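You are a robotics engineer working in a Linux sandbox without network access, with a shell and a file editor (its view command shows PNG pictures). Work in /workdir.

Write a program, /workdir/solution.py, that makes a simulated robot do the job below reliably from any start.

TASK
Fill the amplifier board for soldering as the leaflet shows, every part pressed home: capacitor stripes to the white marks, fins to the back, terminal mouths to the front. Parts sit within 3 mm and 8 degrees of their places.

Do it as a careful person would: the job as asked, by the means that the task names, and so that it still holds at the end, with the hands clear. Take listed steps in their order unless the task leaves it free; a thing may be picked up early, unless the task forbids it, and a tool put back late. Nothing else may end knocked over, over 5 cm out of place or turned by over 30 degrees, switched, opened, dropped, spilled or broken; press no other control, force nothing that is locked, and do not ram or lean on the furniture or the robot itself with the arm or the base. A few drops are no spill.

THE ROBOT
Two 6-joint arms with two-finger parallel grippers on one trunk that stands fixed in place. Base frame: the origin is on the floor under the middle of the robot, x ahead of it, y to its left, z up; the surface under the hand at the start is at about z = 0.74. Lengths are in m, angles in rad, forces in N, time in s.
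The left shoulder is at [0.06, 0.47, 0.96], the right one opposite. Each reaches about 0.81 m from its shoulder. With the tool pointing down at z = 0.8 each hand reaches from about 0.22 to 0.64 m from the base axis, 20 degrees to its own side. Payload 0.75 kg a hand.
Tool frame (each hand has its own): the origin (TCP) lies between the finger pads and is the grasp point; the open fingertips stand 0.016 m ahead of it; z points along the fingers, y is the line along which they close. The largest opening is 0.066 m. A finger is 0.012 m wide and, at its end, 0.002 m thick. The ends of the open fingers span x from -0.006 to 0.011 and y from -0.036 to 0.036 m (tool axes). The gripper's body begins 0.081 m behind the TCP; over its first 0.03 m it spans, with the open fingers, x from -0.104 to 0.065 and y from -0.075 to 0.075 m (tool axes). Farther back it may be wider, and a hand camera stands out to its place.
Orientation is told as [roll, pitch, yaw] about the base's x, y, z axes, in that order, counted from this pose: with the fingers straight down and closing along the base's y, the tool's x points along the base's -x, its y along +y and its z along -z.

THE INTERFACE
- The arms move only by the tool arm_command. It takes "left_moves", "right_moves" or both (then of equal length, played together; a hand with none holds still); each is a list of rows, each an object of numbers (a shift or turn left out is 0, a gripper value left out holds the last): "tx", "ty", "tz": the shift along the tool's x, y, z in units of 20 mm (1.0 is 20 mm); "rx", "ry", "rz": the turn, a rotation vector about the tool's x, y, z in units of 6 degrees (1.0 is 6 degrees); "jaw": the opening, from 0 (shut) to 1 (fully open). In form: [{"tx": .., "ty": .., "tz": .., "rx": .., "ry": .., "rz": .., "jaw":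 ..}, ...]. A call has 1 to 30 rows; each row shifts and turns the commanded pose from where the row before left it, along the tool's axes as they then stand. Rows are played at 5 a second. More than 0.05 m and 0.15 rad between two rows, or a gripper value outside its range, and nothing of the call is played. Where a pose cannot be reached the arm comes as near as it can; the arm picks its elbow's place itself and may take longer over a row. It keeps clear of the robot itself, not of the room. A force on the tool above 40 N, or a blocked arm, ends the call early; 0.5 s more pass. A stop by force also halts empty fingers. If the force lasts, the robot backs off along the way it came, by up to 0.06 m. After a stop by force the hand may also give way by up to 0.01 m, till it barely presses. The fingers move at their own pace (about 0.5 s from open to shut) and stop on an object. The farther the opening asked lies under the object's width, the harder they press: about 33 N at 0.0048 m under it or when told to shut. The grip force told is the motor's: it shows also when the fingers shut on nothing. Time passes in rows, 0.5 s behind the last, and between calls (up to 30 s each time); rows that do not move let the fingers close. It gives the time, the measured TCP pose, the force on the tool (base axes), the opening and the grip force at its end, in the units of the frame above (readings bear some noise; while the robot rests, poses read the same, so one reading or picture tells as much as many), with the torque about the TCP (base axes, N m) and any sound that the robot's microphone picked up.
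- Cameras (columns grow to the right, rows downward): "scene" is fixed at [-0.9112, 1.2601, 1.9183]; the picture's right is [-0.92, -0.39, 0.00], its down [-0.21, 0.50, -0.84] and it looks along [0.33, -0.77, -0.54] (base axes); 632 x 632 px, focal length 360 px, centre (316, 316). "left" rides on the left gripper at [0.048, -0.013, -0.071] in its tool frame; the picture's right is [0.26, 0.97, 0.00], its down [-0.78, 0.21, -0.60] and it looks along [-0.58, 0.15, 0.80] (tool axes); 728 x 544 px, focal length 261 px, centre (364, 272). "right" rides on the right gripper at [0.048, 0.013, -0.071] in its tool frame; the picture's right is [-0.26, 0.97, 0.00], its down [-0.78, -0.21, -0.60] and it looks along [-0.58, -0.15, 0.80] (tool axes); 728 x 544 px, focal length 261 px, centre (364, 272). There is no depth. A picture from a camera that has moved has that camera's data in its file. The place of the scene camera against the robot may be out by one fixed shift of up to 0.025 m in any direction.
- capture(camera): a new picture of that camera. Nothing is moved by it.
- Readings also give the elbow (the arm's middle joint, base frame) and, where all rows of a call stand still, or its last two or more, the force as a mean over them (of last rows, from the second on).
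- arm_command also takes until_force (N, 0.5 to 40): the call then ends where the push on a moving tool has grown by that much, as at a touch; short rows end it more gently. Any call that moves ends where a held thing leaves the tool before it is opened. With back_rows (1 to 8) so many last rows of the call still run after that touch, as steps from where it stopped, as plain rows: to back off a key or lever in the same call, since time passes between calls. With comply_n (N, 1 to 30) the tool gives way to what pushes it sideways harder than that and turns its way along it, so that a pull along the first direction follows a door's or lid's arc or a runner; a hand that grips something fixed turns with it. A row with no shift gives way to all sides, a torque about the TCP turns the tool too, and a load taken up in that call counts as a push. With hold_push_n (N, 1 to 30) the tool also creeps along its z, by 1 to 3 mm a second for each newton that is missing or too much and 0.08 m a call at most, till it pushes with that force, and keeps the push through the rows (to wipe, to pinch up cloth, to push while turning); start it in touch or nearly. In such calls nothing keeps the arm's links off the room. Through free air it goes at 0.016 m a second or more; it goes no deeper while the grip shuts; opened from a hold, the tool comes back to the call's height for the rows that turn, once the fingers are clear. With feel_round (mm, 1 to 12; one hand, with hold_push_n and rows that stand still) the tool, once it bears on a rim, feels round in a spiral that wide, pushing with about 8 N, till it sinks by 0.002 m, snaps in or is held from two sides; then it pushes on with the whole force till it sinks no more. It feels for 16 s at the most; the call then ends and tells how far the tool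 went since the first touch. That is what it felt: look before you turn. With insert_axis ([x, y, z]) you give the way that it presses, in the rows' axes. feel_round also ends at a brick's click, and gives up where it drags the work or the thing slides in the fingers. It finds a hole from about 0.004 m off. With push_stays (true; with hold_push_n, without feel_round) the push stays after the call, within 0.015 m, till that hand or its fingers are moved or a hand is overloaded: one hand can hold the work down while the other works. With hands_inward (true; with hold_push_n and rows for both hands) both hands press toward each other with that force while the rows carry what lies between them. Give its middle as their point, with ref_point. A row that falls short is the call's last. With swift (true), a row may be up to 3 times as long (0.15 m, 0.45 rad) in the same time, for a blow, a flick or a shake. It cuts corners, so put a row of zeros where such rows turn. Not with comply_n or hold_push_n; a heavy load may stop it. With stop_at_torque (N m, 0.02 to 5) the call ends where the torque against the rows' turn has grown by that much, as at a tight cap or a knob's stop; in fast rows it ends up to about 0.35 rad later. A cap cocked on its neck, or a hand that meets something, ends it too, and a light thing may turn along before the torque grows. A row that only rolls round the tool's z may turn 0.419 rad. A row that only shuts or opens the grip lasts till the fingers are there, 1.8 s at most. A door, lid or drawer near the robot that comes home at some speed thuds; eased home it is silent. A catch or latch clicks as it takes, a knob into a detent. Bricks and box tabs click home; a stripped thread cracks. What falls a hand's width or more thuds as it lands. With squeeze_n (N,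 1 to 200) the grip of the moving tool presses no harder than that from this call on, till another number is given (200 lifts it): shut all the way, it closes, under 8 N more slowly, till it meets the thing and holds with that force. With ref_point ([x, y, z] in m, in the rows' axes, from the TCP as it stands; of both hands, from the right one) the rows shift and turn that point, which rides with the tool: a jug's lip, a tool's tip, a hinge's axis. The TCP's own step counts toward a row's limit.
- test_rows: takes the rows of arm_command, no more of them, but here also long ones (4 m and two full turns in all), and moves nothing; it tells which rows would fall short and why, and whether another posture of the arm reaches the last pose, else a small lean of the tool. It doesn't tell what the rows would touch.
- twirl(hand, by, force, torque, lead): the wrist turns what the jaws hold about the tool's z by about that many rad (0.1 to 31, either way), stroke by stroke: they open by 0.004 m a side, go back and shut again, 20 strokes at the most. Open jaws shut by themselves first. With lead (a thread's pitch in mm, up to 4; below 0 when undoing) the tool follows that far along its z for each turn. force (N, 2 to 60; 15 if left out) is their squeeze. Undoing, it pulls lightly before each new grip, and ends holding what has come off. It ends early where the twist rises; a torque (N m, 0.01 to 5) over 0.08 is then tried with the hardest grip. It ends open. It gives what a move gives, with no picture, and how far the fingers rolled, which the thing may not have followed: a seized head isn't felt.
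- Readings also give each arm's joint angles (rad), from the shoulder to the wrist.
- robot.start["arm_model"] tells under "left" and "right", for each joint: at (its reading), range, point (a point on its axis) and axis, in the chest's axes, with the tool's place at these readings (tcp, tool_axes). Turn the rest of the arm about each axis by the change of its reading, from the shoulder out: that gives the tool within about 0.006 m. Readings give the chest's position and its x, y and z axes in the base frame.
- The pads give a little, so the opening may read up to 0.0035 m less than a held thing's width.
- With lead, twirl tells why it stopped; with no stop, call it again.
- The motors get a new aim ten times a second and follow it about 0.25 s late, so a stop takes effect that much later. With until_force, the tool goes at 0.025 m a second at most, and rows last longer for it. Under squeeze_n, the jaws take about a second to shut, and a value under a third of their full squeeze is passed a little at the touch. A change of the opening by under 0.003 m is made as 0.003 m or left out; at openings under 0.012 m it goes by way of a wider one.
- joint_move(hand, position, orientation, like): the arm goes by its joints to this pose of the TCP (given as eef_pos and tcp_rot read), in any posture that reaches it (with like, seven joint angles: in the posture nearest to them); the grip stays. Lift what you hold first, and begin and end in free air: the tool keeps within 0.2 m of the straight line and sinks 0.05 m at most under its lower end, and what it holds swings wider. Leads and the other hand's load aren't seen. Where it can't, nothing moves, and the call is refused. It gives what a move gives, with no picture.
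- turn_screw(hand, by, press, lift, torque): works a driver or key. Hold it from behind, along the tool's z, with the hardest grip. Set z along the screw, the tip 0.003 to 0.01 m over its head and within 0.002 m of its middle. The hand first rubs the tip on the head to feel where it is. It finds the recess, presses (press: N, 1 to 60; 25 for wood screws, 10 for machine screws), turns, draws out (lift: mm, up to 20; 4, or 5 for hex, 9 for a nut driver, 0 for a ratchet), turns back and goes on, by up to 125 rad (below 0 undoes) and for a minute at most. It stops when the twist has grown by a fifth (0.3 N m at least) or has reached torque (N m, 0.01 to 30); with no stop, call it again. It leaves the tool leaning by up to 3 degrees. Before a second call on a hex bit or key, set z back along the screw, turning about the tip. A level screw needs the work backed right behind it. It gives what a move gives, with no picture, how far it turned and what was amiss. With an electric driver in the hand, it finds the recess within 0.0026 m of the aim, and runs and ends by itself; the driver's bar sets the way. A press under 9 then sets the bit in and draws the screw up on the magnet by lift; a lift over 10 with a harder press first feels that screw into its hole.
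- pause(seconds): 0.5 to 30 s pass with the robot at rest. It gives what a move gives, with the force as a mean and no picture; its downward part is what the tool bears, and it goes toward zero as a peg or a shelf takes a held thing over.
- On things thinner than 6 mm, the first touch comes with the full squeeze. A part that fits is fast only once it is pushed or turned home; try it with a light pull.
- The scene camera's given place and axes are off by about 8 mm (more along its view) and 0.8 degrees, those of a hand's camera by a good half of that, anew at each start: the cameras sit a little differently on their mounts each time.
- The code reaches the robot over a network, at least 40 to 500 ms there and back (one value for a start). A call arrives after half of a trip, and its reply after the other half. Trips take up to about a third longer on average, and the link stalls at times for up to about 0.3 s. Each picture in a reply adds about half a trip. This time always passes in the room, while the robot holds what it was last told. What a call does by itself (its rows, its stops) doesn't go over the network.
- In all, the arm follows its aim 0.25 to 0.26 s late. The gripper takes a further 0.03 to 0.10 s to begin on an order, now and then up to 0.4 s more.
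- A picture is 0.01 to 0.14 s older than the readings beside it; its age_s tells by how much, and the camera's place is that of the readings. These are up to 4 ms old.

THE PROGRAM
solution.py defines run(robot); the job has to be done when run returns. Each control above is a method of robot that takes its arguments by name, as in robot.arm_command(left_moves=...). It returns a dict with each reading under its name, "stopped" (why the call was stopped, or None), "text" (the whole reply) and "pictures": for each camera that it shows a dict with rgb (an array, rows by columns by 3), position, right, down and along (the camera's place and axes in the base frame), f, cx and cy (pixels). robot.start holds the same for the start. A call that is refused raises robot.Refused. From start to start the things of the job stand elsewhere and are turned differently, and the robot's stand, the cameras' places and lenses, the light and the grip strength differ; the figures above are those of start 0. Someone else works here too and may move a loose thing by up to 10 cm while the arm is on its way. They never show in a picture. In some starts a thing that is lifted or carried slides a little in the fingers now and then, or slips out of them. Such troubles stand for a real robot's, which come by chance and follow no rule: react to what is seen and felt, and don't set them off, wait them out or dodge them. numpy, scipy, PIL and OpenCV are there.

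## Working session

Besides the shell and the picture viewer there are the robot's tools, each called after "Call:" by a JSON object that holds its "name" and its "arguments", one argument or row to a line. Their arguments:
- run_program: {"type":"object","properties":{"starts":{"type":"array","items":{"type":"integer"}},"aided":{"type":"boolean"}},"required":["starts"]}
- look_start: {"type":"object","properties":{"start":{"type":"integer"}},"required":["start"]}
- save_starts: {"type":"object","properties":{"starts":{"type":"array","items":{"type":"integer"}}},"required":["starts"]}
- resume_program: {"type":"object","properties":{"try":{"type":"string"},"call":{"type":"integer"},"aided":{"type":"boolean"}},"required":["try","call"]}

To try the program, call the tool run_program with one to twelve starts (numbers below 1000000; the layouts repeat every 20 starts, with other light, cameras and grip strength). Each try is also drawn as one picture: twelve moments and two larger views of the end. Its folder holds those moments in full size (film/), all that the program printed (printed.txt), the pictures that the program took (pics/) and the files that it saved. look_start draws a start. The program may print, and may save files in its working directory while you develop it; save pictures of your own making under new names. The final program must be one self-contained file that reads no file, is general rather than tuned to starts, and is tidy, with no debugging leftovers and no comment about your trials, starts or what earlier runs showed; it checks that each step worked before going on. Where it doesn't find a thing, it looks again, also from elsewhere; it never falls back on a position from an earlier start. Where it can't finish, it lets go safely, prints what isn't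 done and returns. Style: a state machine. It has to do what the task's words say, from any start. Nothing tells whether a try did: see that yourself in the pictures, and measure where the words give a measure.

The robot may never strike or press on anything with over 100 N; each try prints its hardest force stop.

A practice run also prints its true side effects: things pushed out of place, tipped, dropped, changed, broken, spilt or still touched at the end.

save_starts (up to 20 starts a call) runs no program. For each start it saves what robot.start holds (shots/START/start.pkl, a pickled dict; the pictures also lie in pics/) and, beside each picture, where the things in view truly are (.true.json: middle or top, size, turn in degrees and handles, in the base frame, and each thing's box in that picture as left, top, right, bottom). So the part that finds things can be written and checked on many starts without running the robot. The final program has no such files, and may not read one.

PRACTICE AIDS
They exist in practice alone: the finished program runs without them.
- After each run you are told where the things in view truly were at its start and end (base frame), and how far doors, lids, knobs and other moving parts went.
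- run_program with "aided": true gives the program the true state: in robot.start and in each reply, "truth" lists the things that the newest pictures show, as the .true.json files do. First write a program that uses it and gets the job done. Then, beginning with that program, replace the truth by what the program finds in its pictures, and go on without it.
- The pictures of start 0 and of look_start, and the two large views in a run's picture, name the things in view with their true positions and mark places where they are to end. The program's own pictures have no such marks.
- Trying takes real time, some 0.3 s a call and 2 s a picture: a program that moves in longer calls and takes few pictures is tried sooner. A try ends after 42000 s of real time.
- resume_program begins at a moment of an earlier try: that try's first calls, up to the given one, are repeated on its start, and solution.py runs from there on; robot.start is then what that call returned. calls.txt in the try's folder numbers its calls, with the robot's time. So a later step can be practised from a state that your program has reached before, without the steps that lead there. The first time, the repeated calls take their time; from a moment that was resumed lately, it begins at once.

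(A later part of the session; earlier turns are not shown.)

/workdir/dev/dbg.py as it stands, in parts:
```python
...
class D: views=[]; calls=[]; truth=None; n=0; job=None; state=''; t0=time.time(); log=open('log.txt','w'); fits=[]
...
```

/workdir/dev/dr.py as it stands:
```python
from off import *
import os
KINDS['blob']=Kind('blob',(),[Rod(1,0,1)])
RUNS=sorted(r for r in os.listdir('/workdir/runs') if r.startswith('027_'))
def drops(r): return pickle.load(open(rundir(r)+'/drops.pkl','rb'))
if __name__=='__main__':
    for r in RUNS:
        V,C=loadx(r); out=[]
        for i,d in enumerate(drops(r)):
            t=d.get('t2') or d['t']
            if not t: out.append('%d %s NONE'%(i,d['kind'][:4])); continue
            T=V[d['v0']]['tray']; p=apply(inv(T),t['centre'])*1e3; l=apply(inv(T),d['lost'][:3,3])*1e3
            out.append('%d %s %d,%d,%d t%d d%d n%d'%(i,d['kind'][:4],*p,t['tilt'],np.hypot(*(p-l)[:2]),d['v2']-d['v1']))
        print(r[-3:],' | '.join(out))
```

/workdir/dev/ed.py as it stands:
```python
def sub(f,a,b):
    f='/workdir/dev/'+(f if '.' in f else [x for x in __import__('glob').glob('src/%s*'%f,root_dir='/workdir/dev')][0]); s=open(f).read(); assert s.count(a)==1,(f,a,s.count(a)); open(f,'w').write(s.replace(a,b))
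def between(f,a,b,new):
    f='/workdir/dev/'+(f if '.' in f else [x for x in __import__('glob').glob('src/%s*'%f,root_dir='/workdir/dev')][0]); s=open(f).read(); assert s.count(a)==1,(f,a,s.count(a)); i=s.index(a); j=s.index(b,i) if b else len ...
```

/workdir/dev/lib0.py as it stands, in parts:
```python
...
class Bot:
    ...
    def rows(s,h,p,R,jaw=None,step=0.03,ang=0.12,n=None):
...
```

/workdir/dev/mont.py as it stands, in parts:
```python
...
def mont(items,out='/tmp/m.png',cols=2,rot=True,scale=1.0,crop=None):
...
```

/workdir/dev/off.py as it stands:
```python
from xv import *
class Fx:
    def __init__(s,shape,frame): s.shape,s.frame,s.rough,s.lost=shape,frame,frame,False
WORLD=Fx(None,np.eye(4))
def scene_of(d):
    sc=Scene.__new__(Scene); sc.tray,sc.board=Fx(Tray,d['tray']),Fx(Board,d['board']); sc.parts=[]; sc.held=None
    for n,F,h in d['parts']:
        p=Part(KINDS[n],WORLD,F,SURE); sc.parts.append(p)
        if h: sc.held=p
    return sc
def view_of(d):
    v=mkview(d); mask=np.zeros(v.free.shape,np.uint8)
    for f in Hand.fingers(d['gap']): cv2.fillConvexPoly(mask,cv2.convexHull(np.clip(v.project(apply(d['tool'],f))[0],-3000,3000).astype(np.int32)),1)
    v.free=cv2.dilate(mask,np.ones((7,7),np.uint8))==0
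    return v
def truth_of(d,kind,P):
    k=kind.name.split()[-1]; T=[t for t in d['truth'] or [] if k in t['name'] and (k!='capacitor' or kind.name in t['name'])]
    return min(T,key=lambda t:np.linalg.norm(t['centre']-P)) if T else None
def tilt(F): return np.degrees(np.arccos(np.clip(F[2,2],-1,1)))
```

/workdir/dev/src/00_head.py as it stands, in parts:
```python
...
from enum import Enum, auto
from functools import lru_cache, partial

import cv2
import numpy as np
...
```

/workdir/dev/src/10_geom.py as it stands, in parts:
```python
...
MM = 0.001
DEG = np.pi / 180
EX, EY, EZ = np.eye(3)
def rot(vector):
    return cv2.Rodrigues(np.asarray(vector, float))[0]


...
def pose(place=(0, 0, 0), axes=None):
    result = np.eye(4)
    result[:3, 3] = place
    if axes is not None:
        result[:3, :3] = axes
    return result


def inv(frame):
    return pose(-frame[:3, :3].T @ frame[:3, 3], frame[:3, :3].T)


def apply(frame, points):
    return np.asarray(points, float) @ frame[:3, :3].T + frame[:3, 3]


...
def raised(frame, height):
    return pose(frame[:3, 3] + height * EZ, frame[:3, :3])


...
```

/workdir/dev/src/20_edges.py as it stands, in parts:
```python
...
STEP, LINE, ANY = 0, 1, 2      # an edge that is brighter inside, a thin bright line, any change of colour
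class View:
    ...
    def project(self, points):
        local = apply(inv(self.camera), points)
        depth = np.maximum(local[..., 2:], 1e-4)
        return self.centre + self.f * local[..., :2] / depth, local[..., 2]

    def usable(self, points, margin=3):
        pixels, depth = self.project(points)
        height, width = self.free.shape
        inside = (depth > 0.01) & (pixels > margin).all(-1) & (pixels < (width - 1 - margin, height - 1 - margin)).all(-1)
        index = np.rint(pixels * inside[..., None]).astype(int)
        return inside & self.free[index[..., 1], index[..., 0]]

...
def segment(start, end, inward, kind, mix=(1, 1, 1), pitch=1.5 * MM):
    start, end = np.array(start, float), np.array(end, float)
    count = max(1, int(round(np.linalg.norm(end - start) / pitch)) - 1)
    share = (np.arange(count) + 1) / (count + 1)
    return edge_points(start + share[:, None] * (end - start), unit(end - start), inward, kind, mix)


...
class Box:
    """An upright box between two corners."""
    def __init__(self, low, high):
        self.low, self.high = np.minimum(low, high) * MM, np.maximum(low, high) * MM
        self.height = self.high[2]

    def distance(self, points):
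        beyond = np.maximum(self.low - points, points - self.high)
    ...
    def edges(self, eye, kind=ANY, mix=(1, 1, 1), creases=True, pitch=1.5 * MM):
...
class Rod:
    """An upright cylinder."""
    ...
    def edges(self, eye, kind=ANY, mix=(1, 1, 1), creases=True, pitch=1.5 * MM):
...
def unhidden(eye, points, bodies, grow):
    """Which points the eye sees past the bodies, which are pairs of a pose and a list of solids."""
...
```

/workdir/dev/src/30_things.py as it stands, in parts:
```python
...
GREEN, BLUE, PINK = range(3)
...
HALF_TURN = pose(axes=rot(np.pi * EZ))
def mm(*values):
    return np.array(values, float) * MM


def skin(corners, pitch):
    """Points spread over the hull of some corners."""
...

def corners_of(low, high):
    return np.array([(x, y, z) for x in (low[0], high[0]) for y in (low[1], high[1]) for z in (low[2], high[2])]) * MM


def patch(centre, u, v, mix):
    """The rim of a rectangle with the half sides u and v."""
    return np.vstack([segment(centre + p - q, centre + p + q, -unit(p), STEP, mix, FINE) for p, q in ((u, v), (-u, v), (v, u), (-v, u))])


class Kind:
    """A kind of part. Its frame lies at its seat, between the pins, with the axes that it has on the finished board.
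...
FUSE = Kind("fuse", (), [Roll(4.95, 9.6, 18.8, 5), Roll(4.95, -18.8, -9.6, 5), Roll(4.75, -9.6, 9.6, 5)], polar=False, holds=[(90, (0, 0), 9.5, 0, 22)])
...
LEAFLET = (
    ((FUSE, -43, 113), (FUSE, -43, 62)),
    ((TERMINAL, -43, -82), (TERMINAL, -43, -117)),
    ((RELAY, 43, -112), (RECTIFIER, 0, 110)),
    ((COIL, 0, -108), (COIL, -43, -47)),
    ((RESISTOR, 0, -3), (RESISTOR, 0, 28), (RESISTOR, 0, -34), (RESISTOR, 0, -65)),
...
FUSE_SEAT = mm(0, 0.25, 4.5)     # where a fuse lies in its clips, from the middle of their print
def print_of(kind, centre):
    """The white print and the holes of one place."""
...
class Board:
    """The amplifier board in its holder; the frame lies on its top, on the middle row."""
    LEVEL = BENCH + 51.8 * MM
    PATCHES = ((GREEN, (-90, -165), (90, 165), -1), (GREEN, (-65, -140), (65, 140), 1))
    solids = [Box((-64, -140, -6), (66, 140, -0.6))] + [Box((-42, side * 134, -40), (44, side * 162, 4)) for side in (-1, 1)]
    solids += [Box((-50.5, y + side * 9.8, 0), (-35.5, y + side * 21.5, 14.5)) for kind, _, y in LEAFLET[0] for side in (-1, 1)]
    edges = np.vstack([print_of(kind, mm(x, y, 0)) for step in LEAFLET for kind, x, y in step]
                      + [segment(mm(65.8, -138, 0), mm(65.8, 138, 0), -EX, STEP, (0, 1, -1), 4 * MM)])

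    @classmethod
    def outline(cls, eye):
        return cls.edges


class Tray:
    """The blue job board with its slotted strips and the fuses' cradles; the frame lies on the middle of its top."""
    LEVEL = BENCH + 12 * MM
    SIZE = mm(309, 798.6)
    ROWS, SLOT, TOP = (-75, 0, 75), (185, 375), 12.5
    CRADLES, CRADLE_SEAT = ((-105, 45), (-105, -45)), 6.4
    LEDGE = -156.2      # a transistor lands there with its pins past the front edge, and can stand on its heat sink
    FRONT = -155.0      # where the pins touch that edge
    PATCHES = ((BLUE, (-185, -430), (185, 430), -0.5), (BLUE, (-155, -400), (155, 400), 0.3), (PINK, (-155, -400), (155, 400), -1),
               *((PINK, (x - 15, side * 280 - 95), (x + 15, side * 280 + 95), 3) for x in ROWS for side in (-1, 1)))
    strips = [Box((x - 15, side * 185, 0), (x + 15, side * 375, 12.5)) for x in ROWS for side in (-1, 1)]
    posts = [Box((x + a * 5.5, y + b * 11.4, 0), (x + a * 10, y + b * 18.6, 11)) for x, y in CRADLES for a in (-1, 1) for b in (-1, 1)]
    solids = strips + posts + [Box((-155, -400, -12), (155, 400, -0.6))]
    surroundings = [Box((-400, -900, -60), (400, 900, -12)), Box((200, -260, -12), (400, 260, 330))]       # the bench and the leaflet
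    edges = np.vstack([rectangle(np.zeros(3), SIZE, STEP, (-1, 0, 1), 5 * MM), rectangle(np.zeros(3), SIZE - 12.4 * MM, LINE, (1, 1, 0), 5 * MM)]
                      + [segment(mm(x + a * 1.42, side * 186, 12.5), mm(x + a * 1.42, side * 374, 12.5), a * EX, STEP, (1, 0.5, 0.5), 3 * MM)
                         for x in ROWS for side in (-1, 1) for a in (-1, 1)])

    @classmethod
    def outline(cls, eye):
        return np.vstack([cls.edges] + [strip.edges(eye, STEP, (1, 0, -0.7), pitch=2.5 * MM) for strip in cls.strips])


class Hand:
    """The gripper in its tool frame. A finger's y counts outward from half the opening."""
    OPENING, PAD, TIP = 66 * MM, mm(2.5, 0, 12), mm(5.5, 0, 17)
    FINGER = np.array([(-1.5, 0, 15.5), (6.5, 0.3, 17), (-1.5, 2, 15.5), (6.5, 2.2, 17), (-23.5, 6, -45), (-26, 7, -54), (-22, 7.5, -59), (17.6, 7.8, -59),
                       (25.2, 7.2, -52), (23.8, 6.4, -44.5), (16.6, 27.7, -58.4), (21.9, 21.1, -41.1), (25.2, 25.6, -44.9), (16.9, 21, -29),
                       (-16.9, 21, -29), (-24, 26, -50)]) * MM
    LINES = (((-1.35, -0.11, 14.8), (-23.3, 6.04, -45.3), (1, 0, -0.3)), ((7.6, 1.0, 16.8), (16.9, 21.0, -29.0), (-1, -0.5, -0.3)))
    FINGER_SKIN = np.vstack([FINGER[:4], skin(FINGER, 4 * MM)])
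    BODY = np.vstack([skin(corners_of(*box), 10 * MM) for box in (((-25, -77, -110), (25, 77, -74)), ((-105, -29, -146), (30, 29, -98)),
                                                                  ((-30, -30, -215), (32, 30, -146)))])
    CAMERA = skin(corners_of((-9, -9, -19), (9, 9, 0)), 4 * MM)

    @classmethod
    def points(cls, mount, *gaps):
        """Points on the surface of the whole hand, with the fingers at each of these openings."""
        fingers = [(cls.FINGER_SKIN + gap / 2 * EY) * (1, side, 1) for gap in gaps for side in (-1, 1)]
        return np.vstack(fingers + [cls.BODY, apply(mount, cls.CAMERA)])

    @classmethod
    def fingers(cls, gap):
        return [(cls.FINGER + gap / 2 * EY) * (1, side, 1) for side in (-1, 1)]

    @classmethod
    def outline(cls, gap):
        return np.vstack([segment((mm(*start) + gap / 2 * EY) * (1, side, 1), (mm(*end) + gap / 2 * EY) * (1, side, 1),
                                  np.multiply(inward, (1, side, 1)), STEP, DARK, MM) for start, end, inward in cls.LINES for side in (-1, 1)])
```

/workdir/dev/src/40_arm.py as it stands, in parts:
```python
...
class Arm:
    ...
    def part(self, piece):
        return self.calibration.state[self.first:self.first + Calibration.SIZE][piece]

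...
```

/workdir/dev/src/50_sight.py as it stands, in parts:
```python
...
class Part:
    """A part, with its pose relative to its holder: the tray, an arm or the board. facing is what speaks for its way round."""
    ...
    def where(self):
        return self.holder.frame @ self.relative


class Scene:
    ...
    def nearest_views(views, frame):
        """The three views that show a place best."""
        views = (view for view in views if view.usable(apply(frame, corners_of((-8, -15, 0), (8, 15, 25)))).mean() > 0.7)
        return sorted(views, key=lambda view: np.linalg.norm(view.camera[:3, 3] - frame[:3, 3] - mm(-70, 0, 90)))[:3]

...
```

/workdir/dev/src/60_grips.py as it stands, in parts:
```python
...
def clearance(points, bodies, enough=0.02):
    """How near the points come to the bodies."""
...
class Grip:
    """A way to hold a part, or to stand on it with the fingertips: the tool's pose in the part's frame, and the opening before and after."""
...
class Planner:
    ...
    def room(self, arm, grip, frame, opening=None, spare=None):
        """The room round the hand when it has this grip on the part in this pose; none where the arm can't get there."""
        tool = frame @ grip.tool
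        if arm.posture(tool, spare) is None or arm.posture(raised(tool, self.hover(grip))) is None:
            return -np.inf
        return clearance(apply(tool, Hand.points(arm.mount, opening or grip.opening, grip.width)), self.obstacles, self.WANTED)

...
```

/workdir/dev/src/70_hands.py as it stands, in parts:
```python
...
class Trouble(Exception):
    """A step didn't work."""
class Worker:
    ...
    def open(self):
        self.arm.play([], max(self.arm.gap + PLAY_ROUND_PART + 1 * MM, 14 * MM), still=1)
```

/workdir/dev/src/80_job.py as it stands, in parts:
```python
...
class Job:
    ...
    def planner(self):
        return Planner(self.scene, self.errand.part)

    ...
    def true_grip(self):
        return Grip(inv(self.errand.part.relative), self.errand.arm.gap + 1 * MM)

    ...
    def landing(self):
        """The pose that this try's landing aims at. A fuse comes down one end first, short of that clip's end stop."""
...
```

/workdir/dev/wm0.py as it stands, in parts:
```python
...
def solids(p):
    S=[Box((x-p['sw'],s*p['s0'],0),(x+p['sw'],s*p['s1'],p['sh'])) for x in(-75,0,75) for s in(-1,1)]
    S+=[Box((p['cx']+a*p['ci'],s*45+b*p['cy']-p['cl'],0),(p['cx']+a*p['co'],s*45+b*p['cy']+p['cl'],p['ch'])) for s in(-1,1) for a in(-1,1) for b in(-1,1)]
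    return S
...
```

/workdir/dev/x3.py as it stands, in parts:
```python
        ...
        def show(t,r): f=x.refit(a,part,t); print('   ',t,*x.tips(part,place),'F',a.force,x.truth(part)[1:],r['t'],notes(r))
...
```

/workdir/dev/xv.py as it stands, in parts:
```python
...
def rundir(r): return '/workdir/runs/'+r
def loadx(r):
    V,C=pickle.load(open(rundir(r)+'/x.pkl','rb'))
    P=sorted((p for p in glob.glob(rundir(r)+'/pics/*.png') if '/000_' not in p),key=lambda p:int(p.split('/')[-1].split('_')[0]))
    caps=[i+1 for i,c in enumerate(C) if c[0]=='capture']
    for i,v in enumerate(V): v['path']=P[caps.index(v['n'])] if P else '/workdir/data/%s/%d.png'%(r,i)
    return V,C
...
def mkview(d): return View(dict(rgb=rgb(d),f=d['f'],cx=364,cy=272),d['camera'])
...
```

View /tmp/m.png

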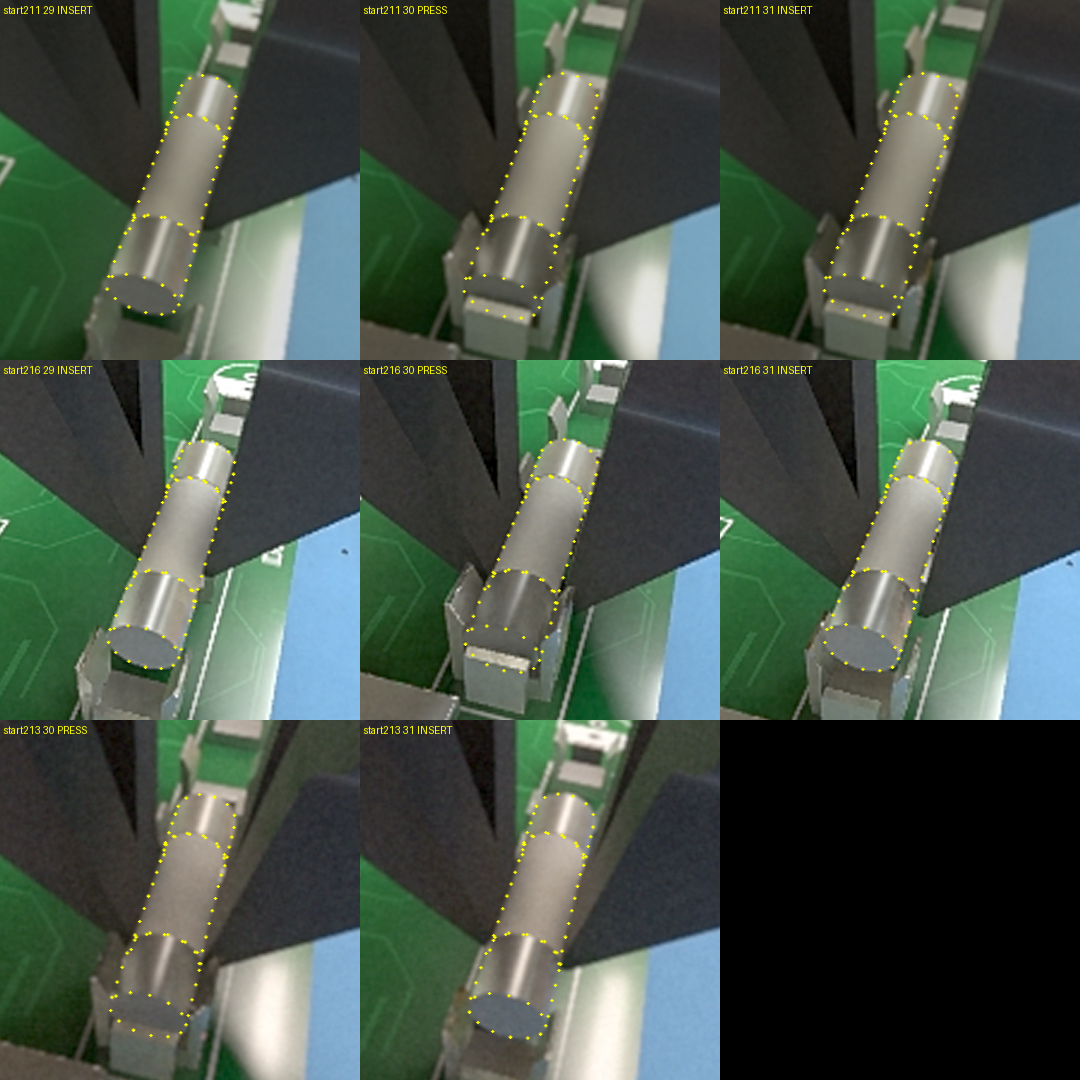

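```bash
cd /workdir/dev; cat > /tmp/a.py <<'E'
from dr import *
class A: pass
for r in sorted(x for x in os.listdir('/workdir/runs') if x[:3] in('026','027')):
    V,C=pickle.load(open(rundir(r)+'/x.pkl','rb')); out=[]
    for i,d in enumerate(V[:90]):
        sc=scene_of(d); p=sc.held
        if not p or p.kind is not FUSE or d['tag'] not in('INSERT','GRASP'): continue
        T=d['tool']; rel=inv(T)@p.where; res=[]
        if d['hand']!='left': continue
        goal=d['board']@pose(mm(-43,113,0)+FUSE_SEAT)
        if p.where[0,0]<0: goal=goal@HALF_TURN
        slope=p.where[2,1]; high=np.sign(slope if abs(slope)>3*DEG else goal[:3,1]@T[:3,2])
        L=goal@pose(mm(0,-18.2*high,0),rot(high*np.clip(abs(slope),6*DEG,9*DEG)*EX))@pose(mm(0,18.8*high,0))
        g=Grip(inv(rel),d['gap']+MM)
        for F,gaps in ((goal,(g.opening,g.width)),(raised(L,-1.5*MM),(g.opening,g.width)),(raised(L,1*MM),(g.width,))):
            res.append(clearance(apply(F@g.tool,Hand.points(d['mount'],*gaps)),[(d['board'],Board.solids)])*1e3)
        out.append('%s%d:%.1f/%.1f/%.1f'%(d['tag'][0],i,*res))
    print(r[-3:],*out)
E
PYTHONPATH=. python3 /tmp/a.py
```

```text
Traceback (most recent call last):
  File "/tmp/a.py", line 1, in <module>
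    from dr import *
  File "/workdir/dev/dr.py", line 1, in <module>
    from off import *
  File "/workdir/dev/off.py", line 1, in <module>
    from xv import *
  File "/workdir/dev/xv.py", line 1, in <module>
    from core import *
  File "/workdir/dev/core.py", line 3, in <module>
    for _f in sorted(glob.glob(_d+'/src/*.py')): exec(compile(open(_f).read(),_f,'exec'))
                                                 ~~~~^^^^^^^^^^^^^^^^^^^^^^^^^^^^^^^^^^^^
  File "/workdir/dev/src/00_head.py", line 5, in <module>
    import cv2
ModuleNotFoundError: No module named 'cv2'
```

```bash
cd /workdir/dev; echo $PYTHONPATH; cat > py <<'E'
#!/bin/bash
cd /workdir/dev; PYTHONPATH=/workdir/dev:$PYTHONPATH exec python3 "$@"
E
chmod +x py; ./py /tmp/a.py
```

```text
200 G27:1.4/0.9/2.0 I29:1.5/1.0/2.0 G35:1.4/1.4/1.4 G40:2.2/1.8/2.4 I42:2.3/1.9/2.5
201 G27:2.1/1.6/2.7 I29:2.1/1.6/2.7 G37:1.2/1.2/1.2 I39:1.1/1.1/1.1
202 G27:2.5/2.0/3.0 I29:2.5/1.9/3.1 G32:0.4/0.0/0.7 I34:0.3/-0.0/0.6 I36:-0.2/-0.6/0.2
203 G27:2.6/2.1/3.1 I29:2.6/2.1/3.0 G37:2.2/1.9/2.3 I39:2.2/1.9/2.3
204 G27:2.2/1.8/2.3 G50:2.4/1.9/2.5 I52:2.4/1.9/2.5
205 G27:2.4/2.5/3.4 I29:2.3/2.5/3.4 G39:-1.6/-1.0/0.4 G44:0.8/0.3/1.3
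206 G27:1.3/1.3/2.0 I29:1.3/1.4/2.0 G37:2.3/2.2/2.3 I39:2.1/2.1/2.1
207 G27:1.5/1.3/1.3 G49:0.6/0.0/2.1 I51:0.6/0.0/2.1
208 G27:2.1/1.6/2.5 I29:2.2/1.7/2.5 G37:1.2/1.1/1.1 I39:1.1/1.0/1.0
209 G27:0.4/0.6/2.2 I29:0.4/0.6/2.2 G32:-0.3/-0.3/0.1 I34:-0.3/-0.3/0.0
210 G27:0.8/0.9/2.4 I29:0.8/0.9/2.4 G32:1.2/1.0/1.0
211 G27:2.6/2.3/3.1 I29:2.4/2.4/3.1 I31:-2.2/-1.8/0.7 G36:2.3/2.7/3.7 I38:2.1/2.7/3.7 G41:1.1/0.5/1.8
212 G27:1.6/1.3/2.6
213 G27:0.3/-0.0/0.6 I29:0.4/-0.0/0.6 I31:-0.0/-0.4/0.1 G36:2.0/1.7/1.9 I38:2.0/1.6/1.8 G41:-0.5/-0.6/0.4 G46:-2.0/-1.4/-0.8
214 G27:2.4/2.0/2.6 I29:2.5/2.1/2.6 G37:2.0/1.6/2.0 I39:2.0/1.5/1.9
215 G27:2.3/2.0/2.2 I29:2.2/1.9/2.1 G32:1.9/1.8/1.8
216 G27:1.5/2.7/2.7 I29:1.4/2.6/2.6 I31:-2.3/-1.6/0.7 G36:2.4/2.5/3.2 I38:2.3/2.5/3.2 G41:0.5/0.6/0.6 G46:0.2/-0.5/1.7
217 G27:-2.0/-1.7/0.8 G32:2.3/2.3/2.6 I34:2.0/2.4/2.7 G37:1.4/1.2/1.2 I39:1.3/1.1/1.1
```

```bash
cd /workdir/dev; cat > /tmp/e.py <<'E'
from ed import *
between('80',"        goal = raised(self.landing(), -1.5 * MM)","            raise Trouble(f\"the {errand.part.kind.name} is held so","""        tight = errand.fixture is self.scene.board and errand.part.kind is not FUSE
        if self.planner().room(errand.arm, self.true_grip(), errand.goal) < (-0.5 if tight else -3) * MM:
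""")
E
./py /tmp/e.py; cat > /tmp/a.py <<'E'
from dr import *
r='027_start210'; V,C=loadx(r); d=drops(r)[2]
ims=[(str(i),cv2.resize(rgb(V[i]),None,fx=.55,fy=.55,interpolation=cv2.INTER_AREA)) for i in range(d['v0'],d['v1'])]
mont(ims,cols=3)
E
./py /tmp/a.py
```

```text
(no output)
```

View /tmp/m.png

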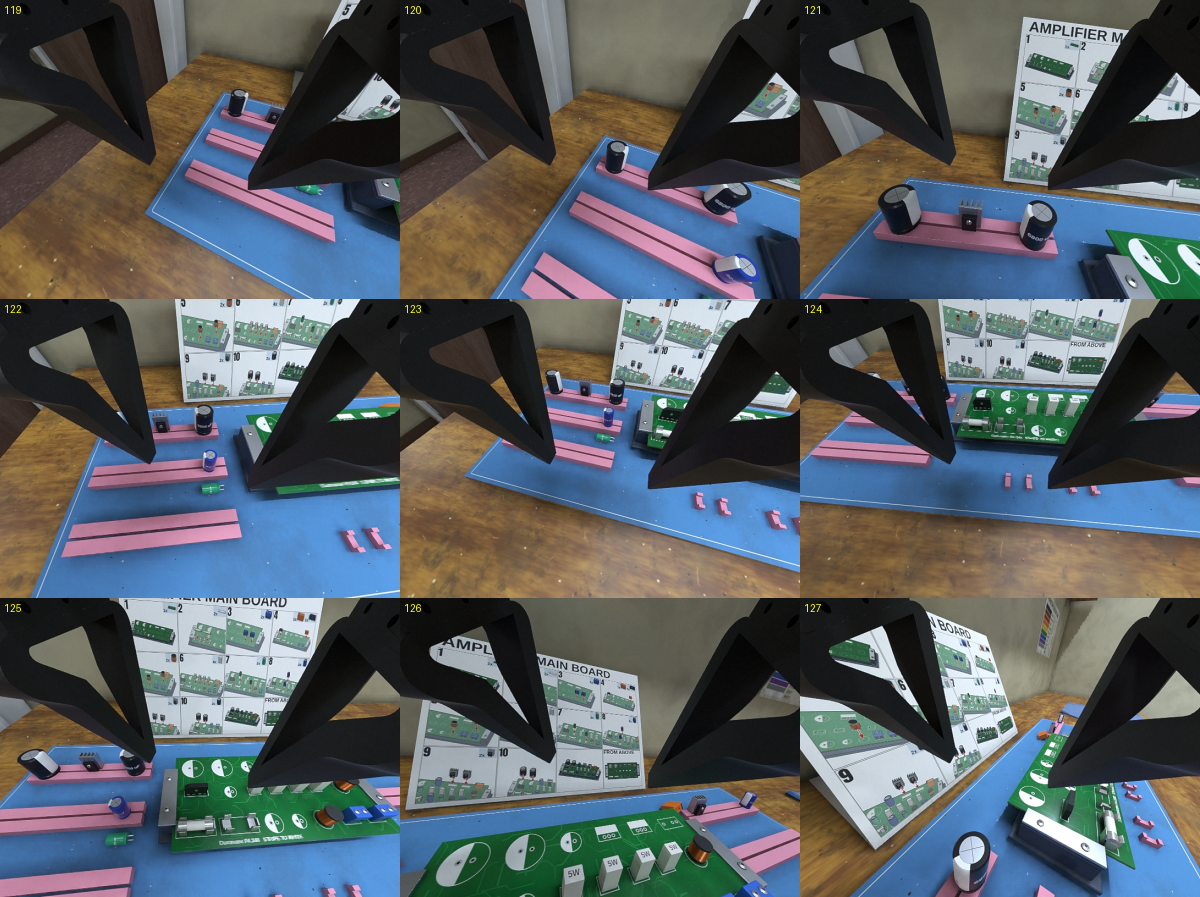

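```bash
cd /workdir/dev; cat > /tmp/a.py <<'E'
from dr import *
r='027_start210'; V,C=loadx(r); D=drops(r)
print([t for t in V[125]['truth'] if 'bare' in t['name']])
extra=[Box((-50,-170,-40),(52,170,-32))]
ims=[]
for i,P in ((127,(0,160,-20)),(122,(0,160,-20)),(D[4]['v1']+1,(0,160,-20)),(D[7]['v1']+1,(60,140,-20)),(D[7]['v1']+5,(60,140,-20)),(D[3]['v1']+5,(0,-160,-20))):
    d=V[i]; v=mkview(d); im=((rgb(d)/255)**.5*255).astype(np.uint8); u,w=v.project(apply(d['board'],mm(*P)))[0]; s=1.5; h=130
    M=np.array([[-s,0,s*u+h*s],[0,-s,s*w+h*s]]); im=cv2.warpAffine(im,M,(int(2*h*s),)*2,flags=cv2.INTER_CUBIC)
    for b in Board.solids[:3]+extra:
        for p in v.project(apply(d['board'],b.edges(apply(inv(d['board']),v.camera[:3,3]),pitch=5*MM)[:,:3]))[0]@M[:,:2].T+M[:,2]: cv2.circle(im,(int(p[0]),int(p[1])),1,(255,0,0) if b in extra else (255,255,0),-1)
    ims.append((str(i),im))
mont(ims,cols=3,rot=False)
E
./py /tmp/a.py
```

```text
[]
```

View /tmp/m.png

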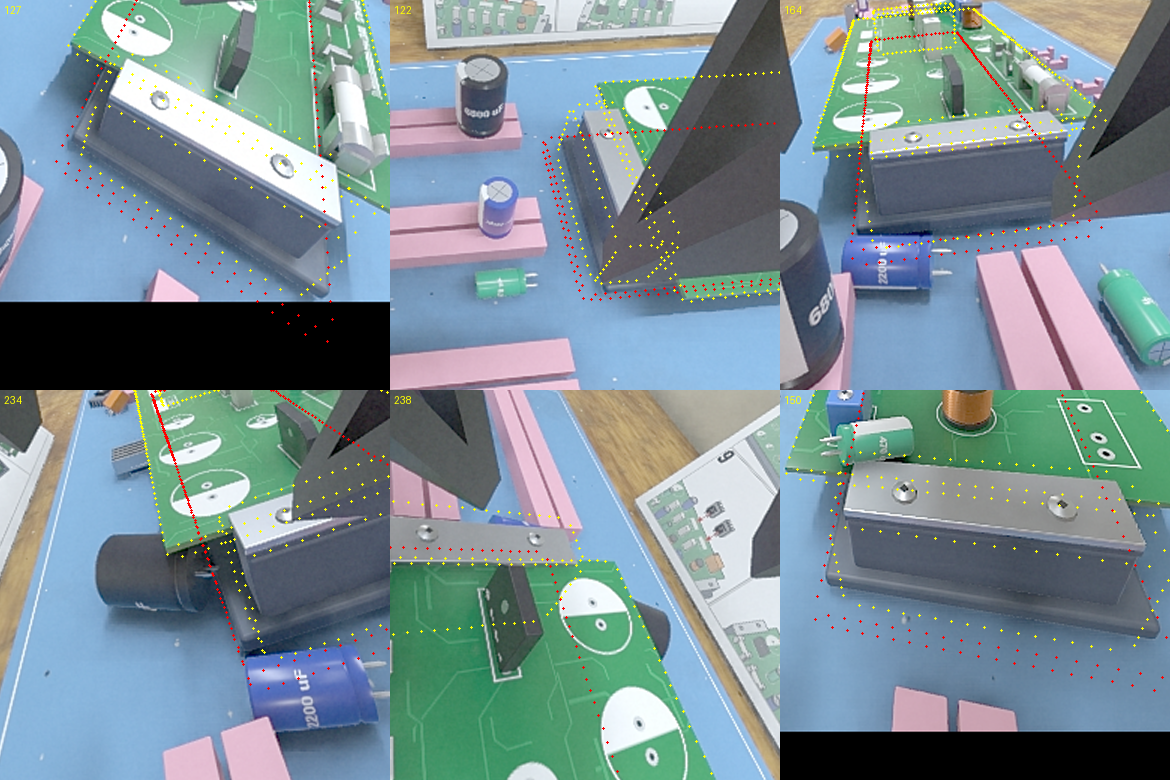

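```bash
cd /workdir/dev; cat > /tmp/a.py <<'E'
from dr import *
S=[]
for r in RUNS[:5]:
    V,C=loadx(r)
    for d in V:
        if d['tag'] in('SEARCH','LOCATE'):
            e=apply(inv(d['board']),d['camera'][:3,3])
            if 0.17<abs(e[1])<0.3 and e[2]<0.13 and len(S)<70 and np.random.rand()<.5:
                v=view_of(d); L=np.log(v.rgb+15); g=np.sqrt((cv2.Sobel(L,-1,1,0)**2+cv2.Sobel(L,-1,0,1)**2).sum(2)); v.rgb=None
                S.append((v,np.minimum(g,1.0),d['board'],e))
def boxes(p): return [Box((p[0],-p[2],-39.8),(p[1],p[2]+p[9],p[3]))]+[Box((p[4],s*p[6]+p[9]*(s>0),p[3]),(p[5],s*p[7]+p[9]*(s>0),p[8])) for s in(-1,1)]
def score(p):
    B=boxes(p); t=[]
    for v,g,F,e in S:
        E=np.vstack([b.edges(e,pitch=5*MM) for b in B])[:,:3]; E=E[unhidden(e,E,[(np.eye(4),B+Board.solids[:1])],-.3*MM)]; P=apply(F,E); P=P[v.usable(P)]
        t.append(ndimage.map_coordinates(g,v.project(P)[0].T[::-1],order=1))
    return np.concatenate(t).mean()
p=np.array([-48,50,160,-34,-40,42,134,152,2,0.])
for rng in(4,2,1):
    for i in range(10):
        c=np.linspace(-rng,rng,9); p[i]+=c[np.argmax([score(p+x*np.eye(10)[i]) for x in c])]
    print(len(S),p,score(p))
E
./py /tmp/a.py
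```

```text
56 [-44.  51. 160. -35. -39.  42. 135. 155.   2.   0.] 0.798295
56 [-42.   51.5 159.5 -35.5 -39.   41.  135.  155.    2.    0. ] 0.8187288
56 [-41.25  51.75 159.5  -35.5  -38.75  41.25 135.25 155.25   2.25   0.25] 0.8283627
```

```bash
cd /workdir/dev; cp -r src old/v27; cat > /tmp/e.py <<'E'
from ed import *
between('30',"    solids = [Box((-64, -140, -6)","    edges = np.vstack([print_of","""    plate = Box((-64, -140, -6), (66, 140, -0.6))
    holder = [Box((-49, -160, -40), (51.5, 160, -34.5))] + [Box((-39.5, side * 134.5, -35), (42, side * 156, 4)) for side in (-1, 1)]
    clips = [Box((-50.5, y + side * 9.8, 0), (-35.5, y + side * 21.5, 14.5)) for _, _, y in LEAFLET[0] for side in (-1, 1)]
    solids = [plate] + holder + clips
""")
between('30',"    solids = strips + posts + [Box","    surroundings","""    plate = Box((-155, -400, -12), (155, 400, -0.6))
    solids = [plate] + strips + posts
""")
sub('20',"""        self.height = self.high[2]
""","""        self.height = self.high[2]
        self.corners = np.array(list(product(*zip(self.low, self.high))))
""")
sub('00',"from functools import lru_cache, partial\n","from functools import lru_cache, partial\nfrom itertools import product\n")
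between('30',"def corners_of(low, high):","def patch(","")
sub('30',"skin(corners_of(*box), 10 * MM) for box in (((-25, -77, -110), (25, 77, -74)), ((-105, -29, -146), (30, 29, -98)),\n                                                                  ((","skin(Box(*box).corners, 10 * MM) for box in (((-25, -77, -110), (25, 77, -74)), ((-105, -29, -146), (30, 29, -98)),\n                                                                   ((")
sub('30',"corners_of((-9, -9, -19), (9, 9, 0))","Box((-9, -9, -19), (9, 9, 0)).corners")
sub('50',"corners_of((-8, -15, 0), (8, 15, 25))","Box((-8, -15, 0), (8, 15, 25)).corners")
E
./py /tmp/e.py; cat > src/55_fallen.py <<'E'


# ---------------------------------------------------------------- finding a part that has fallen

UNKNOWN, WOOD = 3, 4      # with the three tints: what a pixel ought to show


def paint(image, view, points, value):
    pixels, depth = view.project(points)
    if (depth > 0.01).sum() > 2:
        cv2.fillConvexPoly(image, cv2.convexHull(np.rint(pixels[depth > 0.01]).astype(np.int32)), value)


@lru_cache(maxsize=None)
def rim_of(box):
    return np.vstack([np.linspace(a, b, 20) for a, b in product(box.corners, repeat=2) if (a < b).sum() == (a != b).sum() == 1])


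def backdrop(scene, view):
    """Which surface each pixel ought to show."""
    tray, board = scene.tray.frame, scene.board.frame
    image = np.full(view.free.shape, UNKNOWN, np.uint8)
    for frame, boxes, surface in ((tray, [Tray.apron], WOOD), (tray, [Tray.plate], BLUE), (tray, Tray.strips + Tray.posts, PINK), (board, Board.holder, UNKNOWN),
                                  (board, [Board.plate], GREEN), (board, Board.holder[1:] + Board.clips, UNKNOWN), (tray, Tray.slots, UNKNOWN)):
        for box in boxes:
            paint(image, view, apply(frame, rim_of(box)), surface)
    for part in scene.parts:
        paint(image, view, apply(part.where, part.kind.skin), UNKNOWN)
    image[~view.free] = UNKNOWN
    image[cv2.morphologyEx(image, cv2.MORPH_GRADIENT, np.ones((5, 5), np.uint8)) > 0] = UNKNOWN
    return image


def strangeness(scene, view):
    """For each pixel: 1 where it hasn't the colour of the surface that it ought to show, -1 where it has, 0 where that isn't known."""
    surfaces, result = backdrop(scene, view), np.zeros(view.free.shape, np.float32)
    shade = np.log(cv2.GaussianBlur(view.rgb, (3, 3), 0) + 8) @ np.array([(1, -0.5, 0.04), (0, 1, 0.04), (-1, -0.5, 0.04)], np.float32)
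    for surface, tolerance in ((GREEN, 0.3), (BLUE, 0.2), (PINK, 0.17), (WOOD, 0.4)):
        pixels = surfaces == surface
        if pixels.sum() > 300:
            away = np.linalg.norm(shade[pixels] - np.median(shade[pixels], axis=0), axis=1)
            result[pixels] = np.clip(3 * (away / tolerance - 1), -1, 1)
    return result
E
cat > /tmp/e.py <<'E'
from ed import *
sub('30',"    plate = Box((-155, -400, -12), (155, 400, -0.6))\n","""    slots = [Box((x - 1.4, side * 185, 12), (x + 1.4, side * 375, 12.5)) for x in ROWS for side in (-1, 1)]
    plate, apron = Box((-155, -400, -12), (155, 400, -0.6)), Box((-290, -500, -13), (195, 500, -12))
""")
E
./py /tmp/e.py
cat >> dr.py <<'E'
def cases():
    for r in RUNS:
        V,C=loadx(r); D=drops(r)
        for i,d in enumerate(D):
            if d['t'] and d['t']['centre'][2]>0.7: yield r,i,V,D,d
def scene_for(v,D,i):
    v=dict(v); v['parts']=[p for p in v['parts'] if p[0]!='blob']; sc=scene_of(v)
    for e in D[:i]:
        t=e.get('t2') or e['t']
        if t and t['centre'][2]>0.7:
            P=apply(v['tray'],np.array(t['centre'])-(0.565,0,0.752)); h=t['foot_top_z'][1]-t['foot_top_z'][0]
            sc.parts.append(Part(Kind('blob',(),[Rod(np.linalg.norm(t['size'])*480,0,h*1e3)]),WORLD,pose(P-h/2*EZ)))
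    return sc
def true_point(V,d): return apply(V[d['v1']-1]['tray'],np.array((d.get('t2') or d['t'])['centre'])-(0.565,0,0.752))
E
cat > sm.py <<'E'
from dr import *
sel=eval(sys.argv[1]); ims=[]
for r,i,V,D,d in cases():
    if (int(r[-3:]),i) not in sel: continue
    for j in range(d['v1'],d['v2'])[:int(sys.argv[2]):2]:
        v=view_of(V[j]); s=strangeness(scene_for(V[j],D,i),v); u,w=v.project(true_point(V,d))[0]; h=110; M=np.array([[-.9,0,.9*u+99],[0,-.9,.9*w+99]])
        ims+=[('%s %d'%(r[-3:],i),cv2.warpAffine(((v.rgb/255)**.7*255).astype(np.uint8),M,(198,198))),('',cv2.warpAffine(np.dstack([(s*127+128).astype(np.uint8)]*3),M,(198,198)))]
mont(ims,cols=6,rot=False)
E
./py sm.py "[(210,3),(210,4),(210,7),(211,1),(211,2),(212,0),(213,3),(214,0),(214,2),(215,2),(216,1),(217,0),(217,1),(212,6),(215,3)]" 1
```

```text
(no output)
```

View /tmp/m.png

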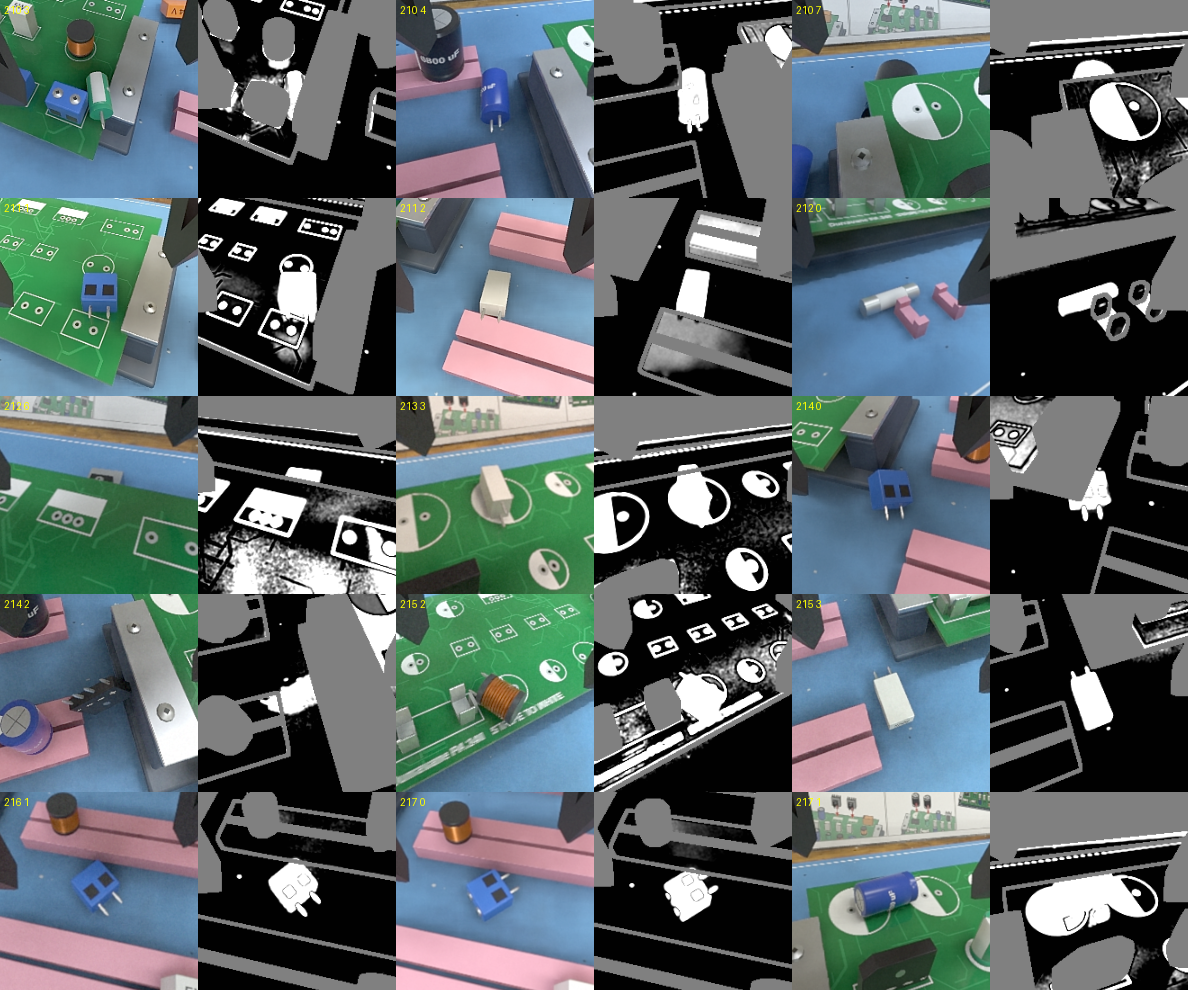

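```bash
cd /workdir/dev; cat > src/55_fallen.py <<'E'


# ---------------------------------------------------------------- finding a part that has fallen

WOOD, UNKNOWN = 3, 4        # with the three tints: the surfaces that a pixel may show


def paint(image, view, points, value):
    """Fill the hull of some points."""
    pixels, depth = view.project(points)
    if (depth > 0.01).sum() > 2:
        cv2.fillConvexPoly(image, cv2.convexHull(np.rint(pixels[depth > 0.01]).astype(np.int32)), value)


def backdrop(scene, view):
    """Which surface each pixel ought to show, and where that bears white print."""
    tray, board = scene.tray.frame, scene.board.frame
    surfaces, printed = np.full(view.free.shape, UNKNOWN, np.uint8), np.zeros(view.free.shape, np.uint8)
    for frame, boxes, surface in ((tray, [Tray.apron], WOOD), (tray, [Tray.plate], BLUE), (tray, Tray.strips, PINK), (tray, Tray.slots + Tray.posts, UNKNOWN),
                                  (board, Board.solids, UNKNOWN), (board, [Board.face], GREEN), (board, Board.holder[1:] + Board.clips, UNKNOWN)):
        for box in boxes:
            paint(surfaces, view, apply(frame, np.linspace(box.corners[:, None], box.corners, 12).reshape(-1, 3)), surface)
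    for part in scene.parts:
        paint(surfaces, view, apply(part.where, part.kind.skin[part.kind.skin[:, 2] >= 0]), UNKNOWN)
    for points in Board.prints:
        paint(printed, view, apply(board, points), 1)
    near = np.ones((5, 5), np.uint8)
    surfaces[~view.free | (cv2.morphologyEx(surfaces, cv2.MORPH_GRADIENT, near) > 0)] = UNKNOWN
    return surfaces, cv2.dilate(printed, near) > 0


def strangeness(scene, view):
    """For each pixel: 1 where it lacks the colour of the surface that it ought to show, -1 where it has it, 0 where that can't be told."""
    (surfaces, printed), result = backdrop(scene, view), np.zeros(view.free.shape, np.float32)
    levels = np.log(cv2.GaussianBlur(view.rgb, (3, 3), 0) + 8)
    hues, lights = levels @ np.array([(1, -0.5), (0, 1), (-1, -0.5)], np.float32), levels.mean(2)
    for surface, tolerance, gloss in ((GREEN, 0.25, 0.45), (BLUE, 0.2, 0.05), (PINK, 0.15, 0.35), (WOOD, 0.3, 0.3)):
        pixels = surfaces == surface
        if pixels.sum() > 300:
            hue, light = hues[pixels], lights[pixels] - np.median(lights[pixels])
            usual = np.median(hue, axis=0)
            share = np.clip(hue @ usual / (usual @ usual + 1e-6), 1 - gloss * (light > -0.2), 1 + gloss)
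            away = np.hypot(np.linalg.norm(hue - np.outer(share, usual), axis=1), 0.12 * light)
            result[pixels] = np.clip(3 * (away / tolerance - 1), -1, ~(printed[pixels] & (light > 0.25)))
    return result


def suspects(scene, views):
    """The points at which the views agree on something strange, the likeliest first."""
    grid = np.stack(np.meshgrid(np.arange(-285, 190, 5), np.arange(-480, 481, 5), np.arange(-7, 60, 5), indexing="ij"), -1) * MM
    points = apply(scene.tray.frame, grid.reshape(-1, 3))
    screens = [(scene.tray.frame, [Tray.plate] + Tray.strips), (scene.board.frame, [Board.plate])]
    votes = np.zeros((len(views), len(points)), np.float32)
    for view, vote in zip(views, votes):
        seen = view.usable(points)
        seen[seen] = unhidden(view.camera[:3, 3], points[seen], screens, 0)
        vote[seen] = ndimage.map_coordinates(strangeness(scene, view), view.project(points[seen])[0].T[::-1], order=0)
    share = votes.sum(0) / (np.abs(votes).sum(0) + 1.5)
    score, found = ndimage.gaussian_filter((np.maximum(share, 0) ** 3).reshape(grid.shape[:3]), 1.0).ravel(), []
    while score.max() > 0.02 and len(found) < 3:
        found.append((score.max(), points[score.argmax()]))
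        score[np.linalg.norm(points - found[-1][1], axis=1) < 40 * MM] = 0
    return found
E
cat > /tmp/e.py <<'E'
from ed import *
sub('30',"    plate = Box((-64, -140, -6), (66, 140, -0.6))\n","    plate, face = Box((-64, -140, -6), (66, 140, -0.6)), Box((-64, -140, 0), (66, 140, 0))\n")
between('30',"    edges = np.vstack([print_of","    @classmethod","""    places = [print_of(kind, mm(x, y, 0)) for step in LEAFLET for kind, x, y in step]
    prints = [rows[:, 0:3] for rows in places] + [Box((-63, -30, 0), (-54, 135, 0)).corners]
    edges = np.vstack(places + [segment(mm(65.8, -138, 0), mm(65.8, 138, 0), -EX, STEP, (0, 1, -1), 4 * MM)])

""")
E
./py /tmp/e.py; cat > su.py <<'E'
from dr import *
import time
out=[]; t0=time.time()
for r,i,V,D,d in cases():
    sc=scene_for(V[d['v1']-1],D,i); S=suspects(sc,[view_of(v) for v in V[d['v0']:d['v1']]]); P=true_point(V,d)
    e=[np.linalg.norm(p-P)*1e3 for s,p in S]; ok=[k for k,x in enumerate(e) if x<22]
    out.append((ok[0] if ok else 9,S[ok[0]][0] if ok else 0,max([s for (s,p),x in zip(S,e) if x>=22],default=0)))
    if ok!=[0]: print(r[-3:],i,d['kind'][:4],(apply(inv(sc.tray.frame),P)*1e3).astype(int),*['%.2f%s'%(s,(apply(inv(sc.tray.frame),p)*1e3).round().astype(int)) for s,p in S])
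o=np.array(out); print(np.bincount(o[:,0].astype(int)),np.percentile(o[:,1],[10,25,50]).round(3),np.percentile(o[:,2],[50,75,90]).round(3),(time.time()-t0)/len(o))
E
./py su.py
```

```text
210 0 fuse [-255   -4   -6] 0.31[185 185  -7] 0.29[185  60  -7] 0.27[185 230  -7]
210 2 slim [-30 208   7] 0.28[185 190  -7] 0.27[185 230  -7] 0.25[185  -5  -7]
210 3 slim [ -27 -133   49] 0.31[ 185 -130   -7] 0.30[185 -50  -7] 0.22[185 -10  -7]
210 5 tran [ 85 -14   8] 0.26[ 185 -150   -7] 0.23[185 -80  -7] 0.22[185 -35  -7]
211 0 fuse [-96  -4   5] 0.21[185  20  -7] 0.21[185  65  -7] 0.19[-95  -5   8]
211 1 term [ -17 -117   46] 0.31[ 185 -185   -7] 0.27[ 185 -145   -7] 0.26[ -15 -115   48]
211 2 resi [ -47 -199   10] 0.33[ 185 -190   -7] 0.28[ -50 -200   13] 0.25[ 185 -150   -7]
212 0 fuse [-87  61   5] 0.19[185 -50  -7] 0.17[-90  55   8] 0.17[185 -95  -7]
212 6 tran [ 88 -58   8] 0.30[  75 -350   38] 0.21[105 -55   8] 0.17[ 185 -165   -7]
213 2 coil [ 46 210   9] 0.33[185 170  -7] 0.28[ 45 210   8] 0.28[185  85  -7]
213 3 resi [46 74 47] 0.33[185 180  -7] 0.27[185 120  -7] 0.27[185 -30  -7]
214 0 term [ -43 -168   12] 0.32[185   0  -7] 0.31[185 -50  -7] 0.28[185  70  -7]
214 2 rect [  8 174  24] 0.39[180 185  -7] 0.34[180 145  -7] 0.32[185  35  -7]
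214 3 slim [ -34 -211    7] 0.31[185 -10  -7] 0.30[185 -55  -7] 0.28[ 185 -125   -7]
214 4 medi [ 43 194   9] 0.39[180 190  -7] 0.33[180 150  -7] 0.33[185  75  -7]
214 6 tran [-132   54   16] 0.31[185 -10  -7] 0.30[185 -60  -7] 0.28[185  60  -7]
215 2 coil [-37  30  48] 0.37[180 175  -7] 0.34[185  45  -7] 0.33[185  85  -7]
215 3 resi [-56 169   4] 0.36[180 165  -7] 0.33[185  25  -7] 0.32[185 -15  -7]
215 4 slim [ -41 -257    6] 0.33[ 185 -175   -7] 0.29[ 185 -115   -7] 0.28[185 -40  -7]
215 5 medi [  47 -345   17] 0.34[ 180 -180   -7] 0.30[ 180 -130   -7] 0.29[185 -45  -7]
215 6 tran [-128   99    8] 0.33[ 185 -180   -7] 0.29[ 185 -120   -7] 0.29[185 -25  -7]
216 0 fuse [-88  42   5] 0.41[180  95  -7] 0.39[180  55  -7] 0.37[180 170  -7]
216 1 term [ -35 -239    6] 0.29[180 -35  -7] 0.28[ 180 -170   -7] 0.28[180   5  -7]
216 2 coil [ -35 -194   13] 0.30[ 180 -175   -7] 0.29[180   0  -7] 0.27[180  50  -7]
216 4 resi [ 24 228  12] 0.40[180  80  -7] 0.36[180 145  -7] 0.34[180 185  -7]
216 5 resi [ -27 -210   13] 0.23[ 180 -175   -7] 0.21[180 -10  -7] 0.21[175 -50  -7]
216 6 slim [ -20 -191   15] 0.27[ 180 -180   -7] 0.26[180   0  -7] 0.26[180  50  -7]
216 7 medi [-25 210  17] 0.42[180  85  -7] 0.39[180 155  -7] 0.37[180  30  -7]
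216 9 tran [ -4 179  20] 0.43[180  70  -7] 0.43[180 115  -7] 0.40[180 165  -7]
217 0 term [ -31 -240    6] 0.35[ 185 -115   -7] 0.34[ 185 -180   -7] 0.32[185 -75  -7]
[34  4  2  0  0  0  0  0  0 24] [0.    0.    0.303] [0.309 0.333 0.396] 2.134690321981907
```

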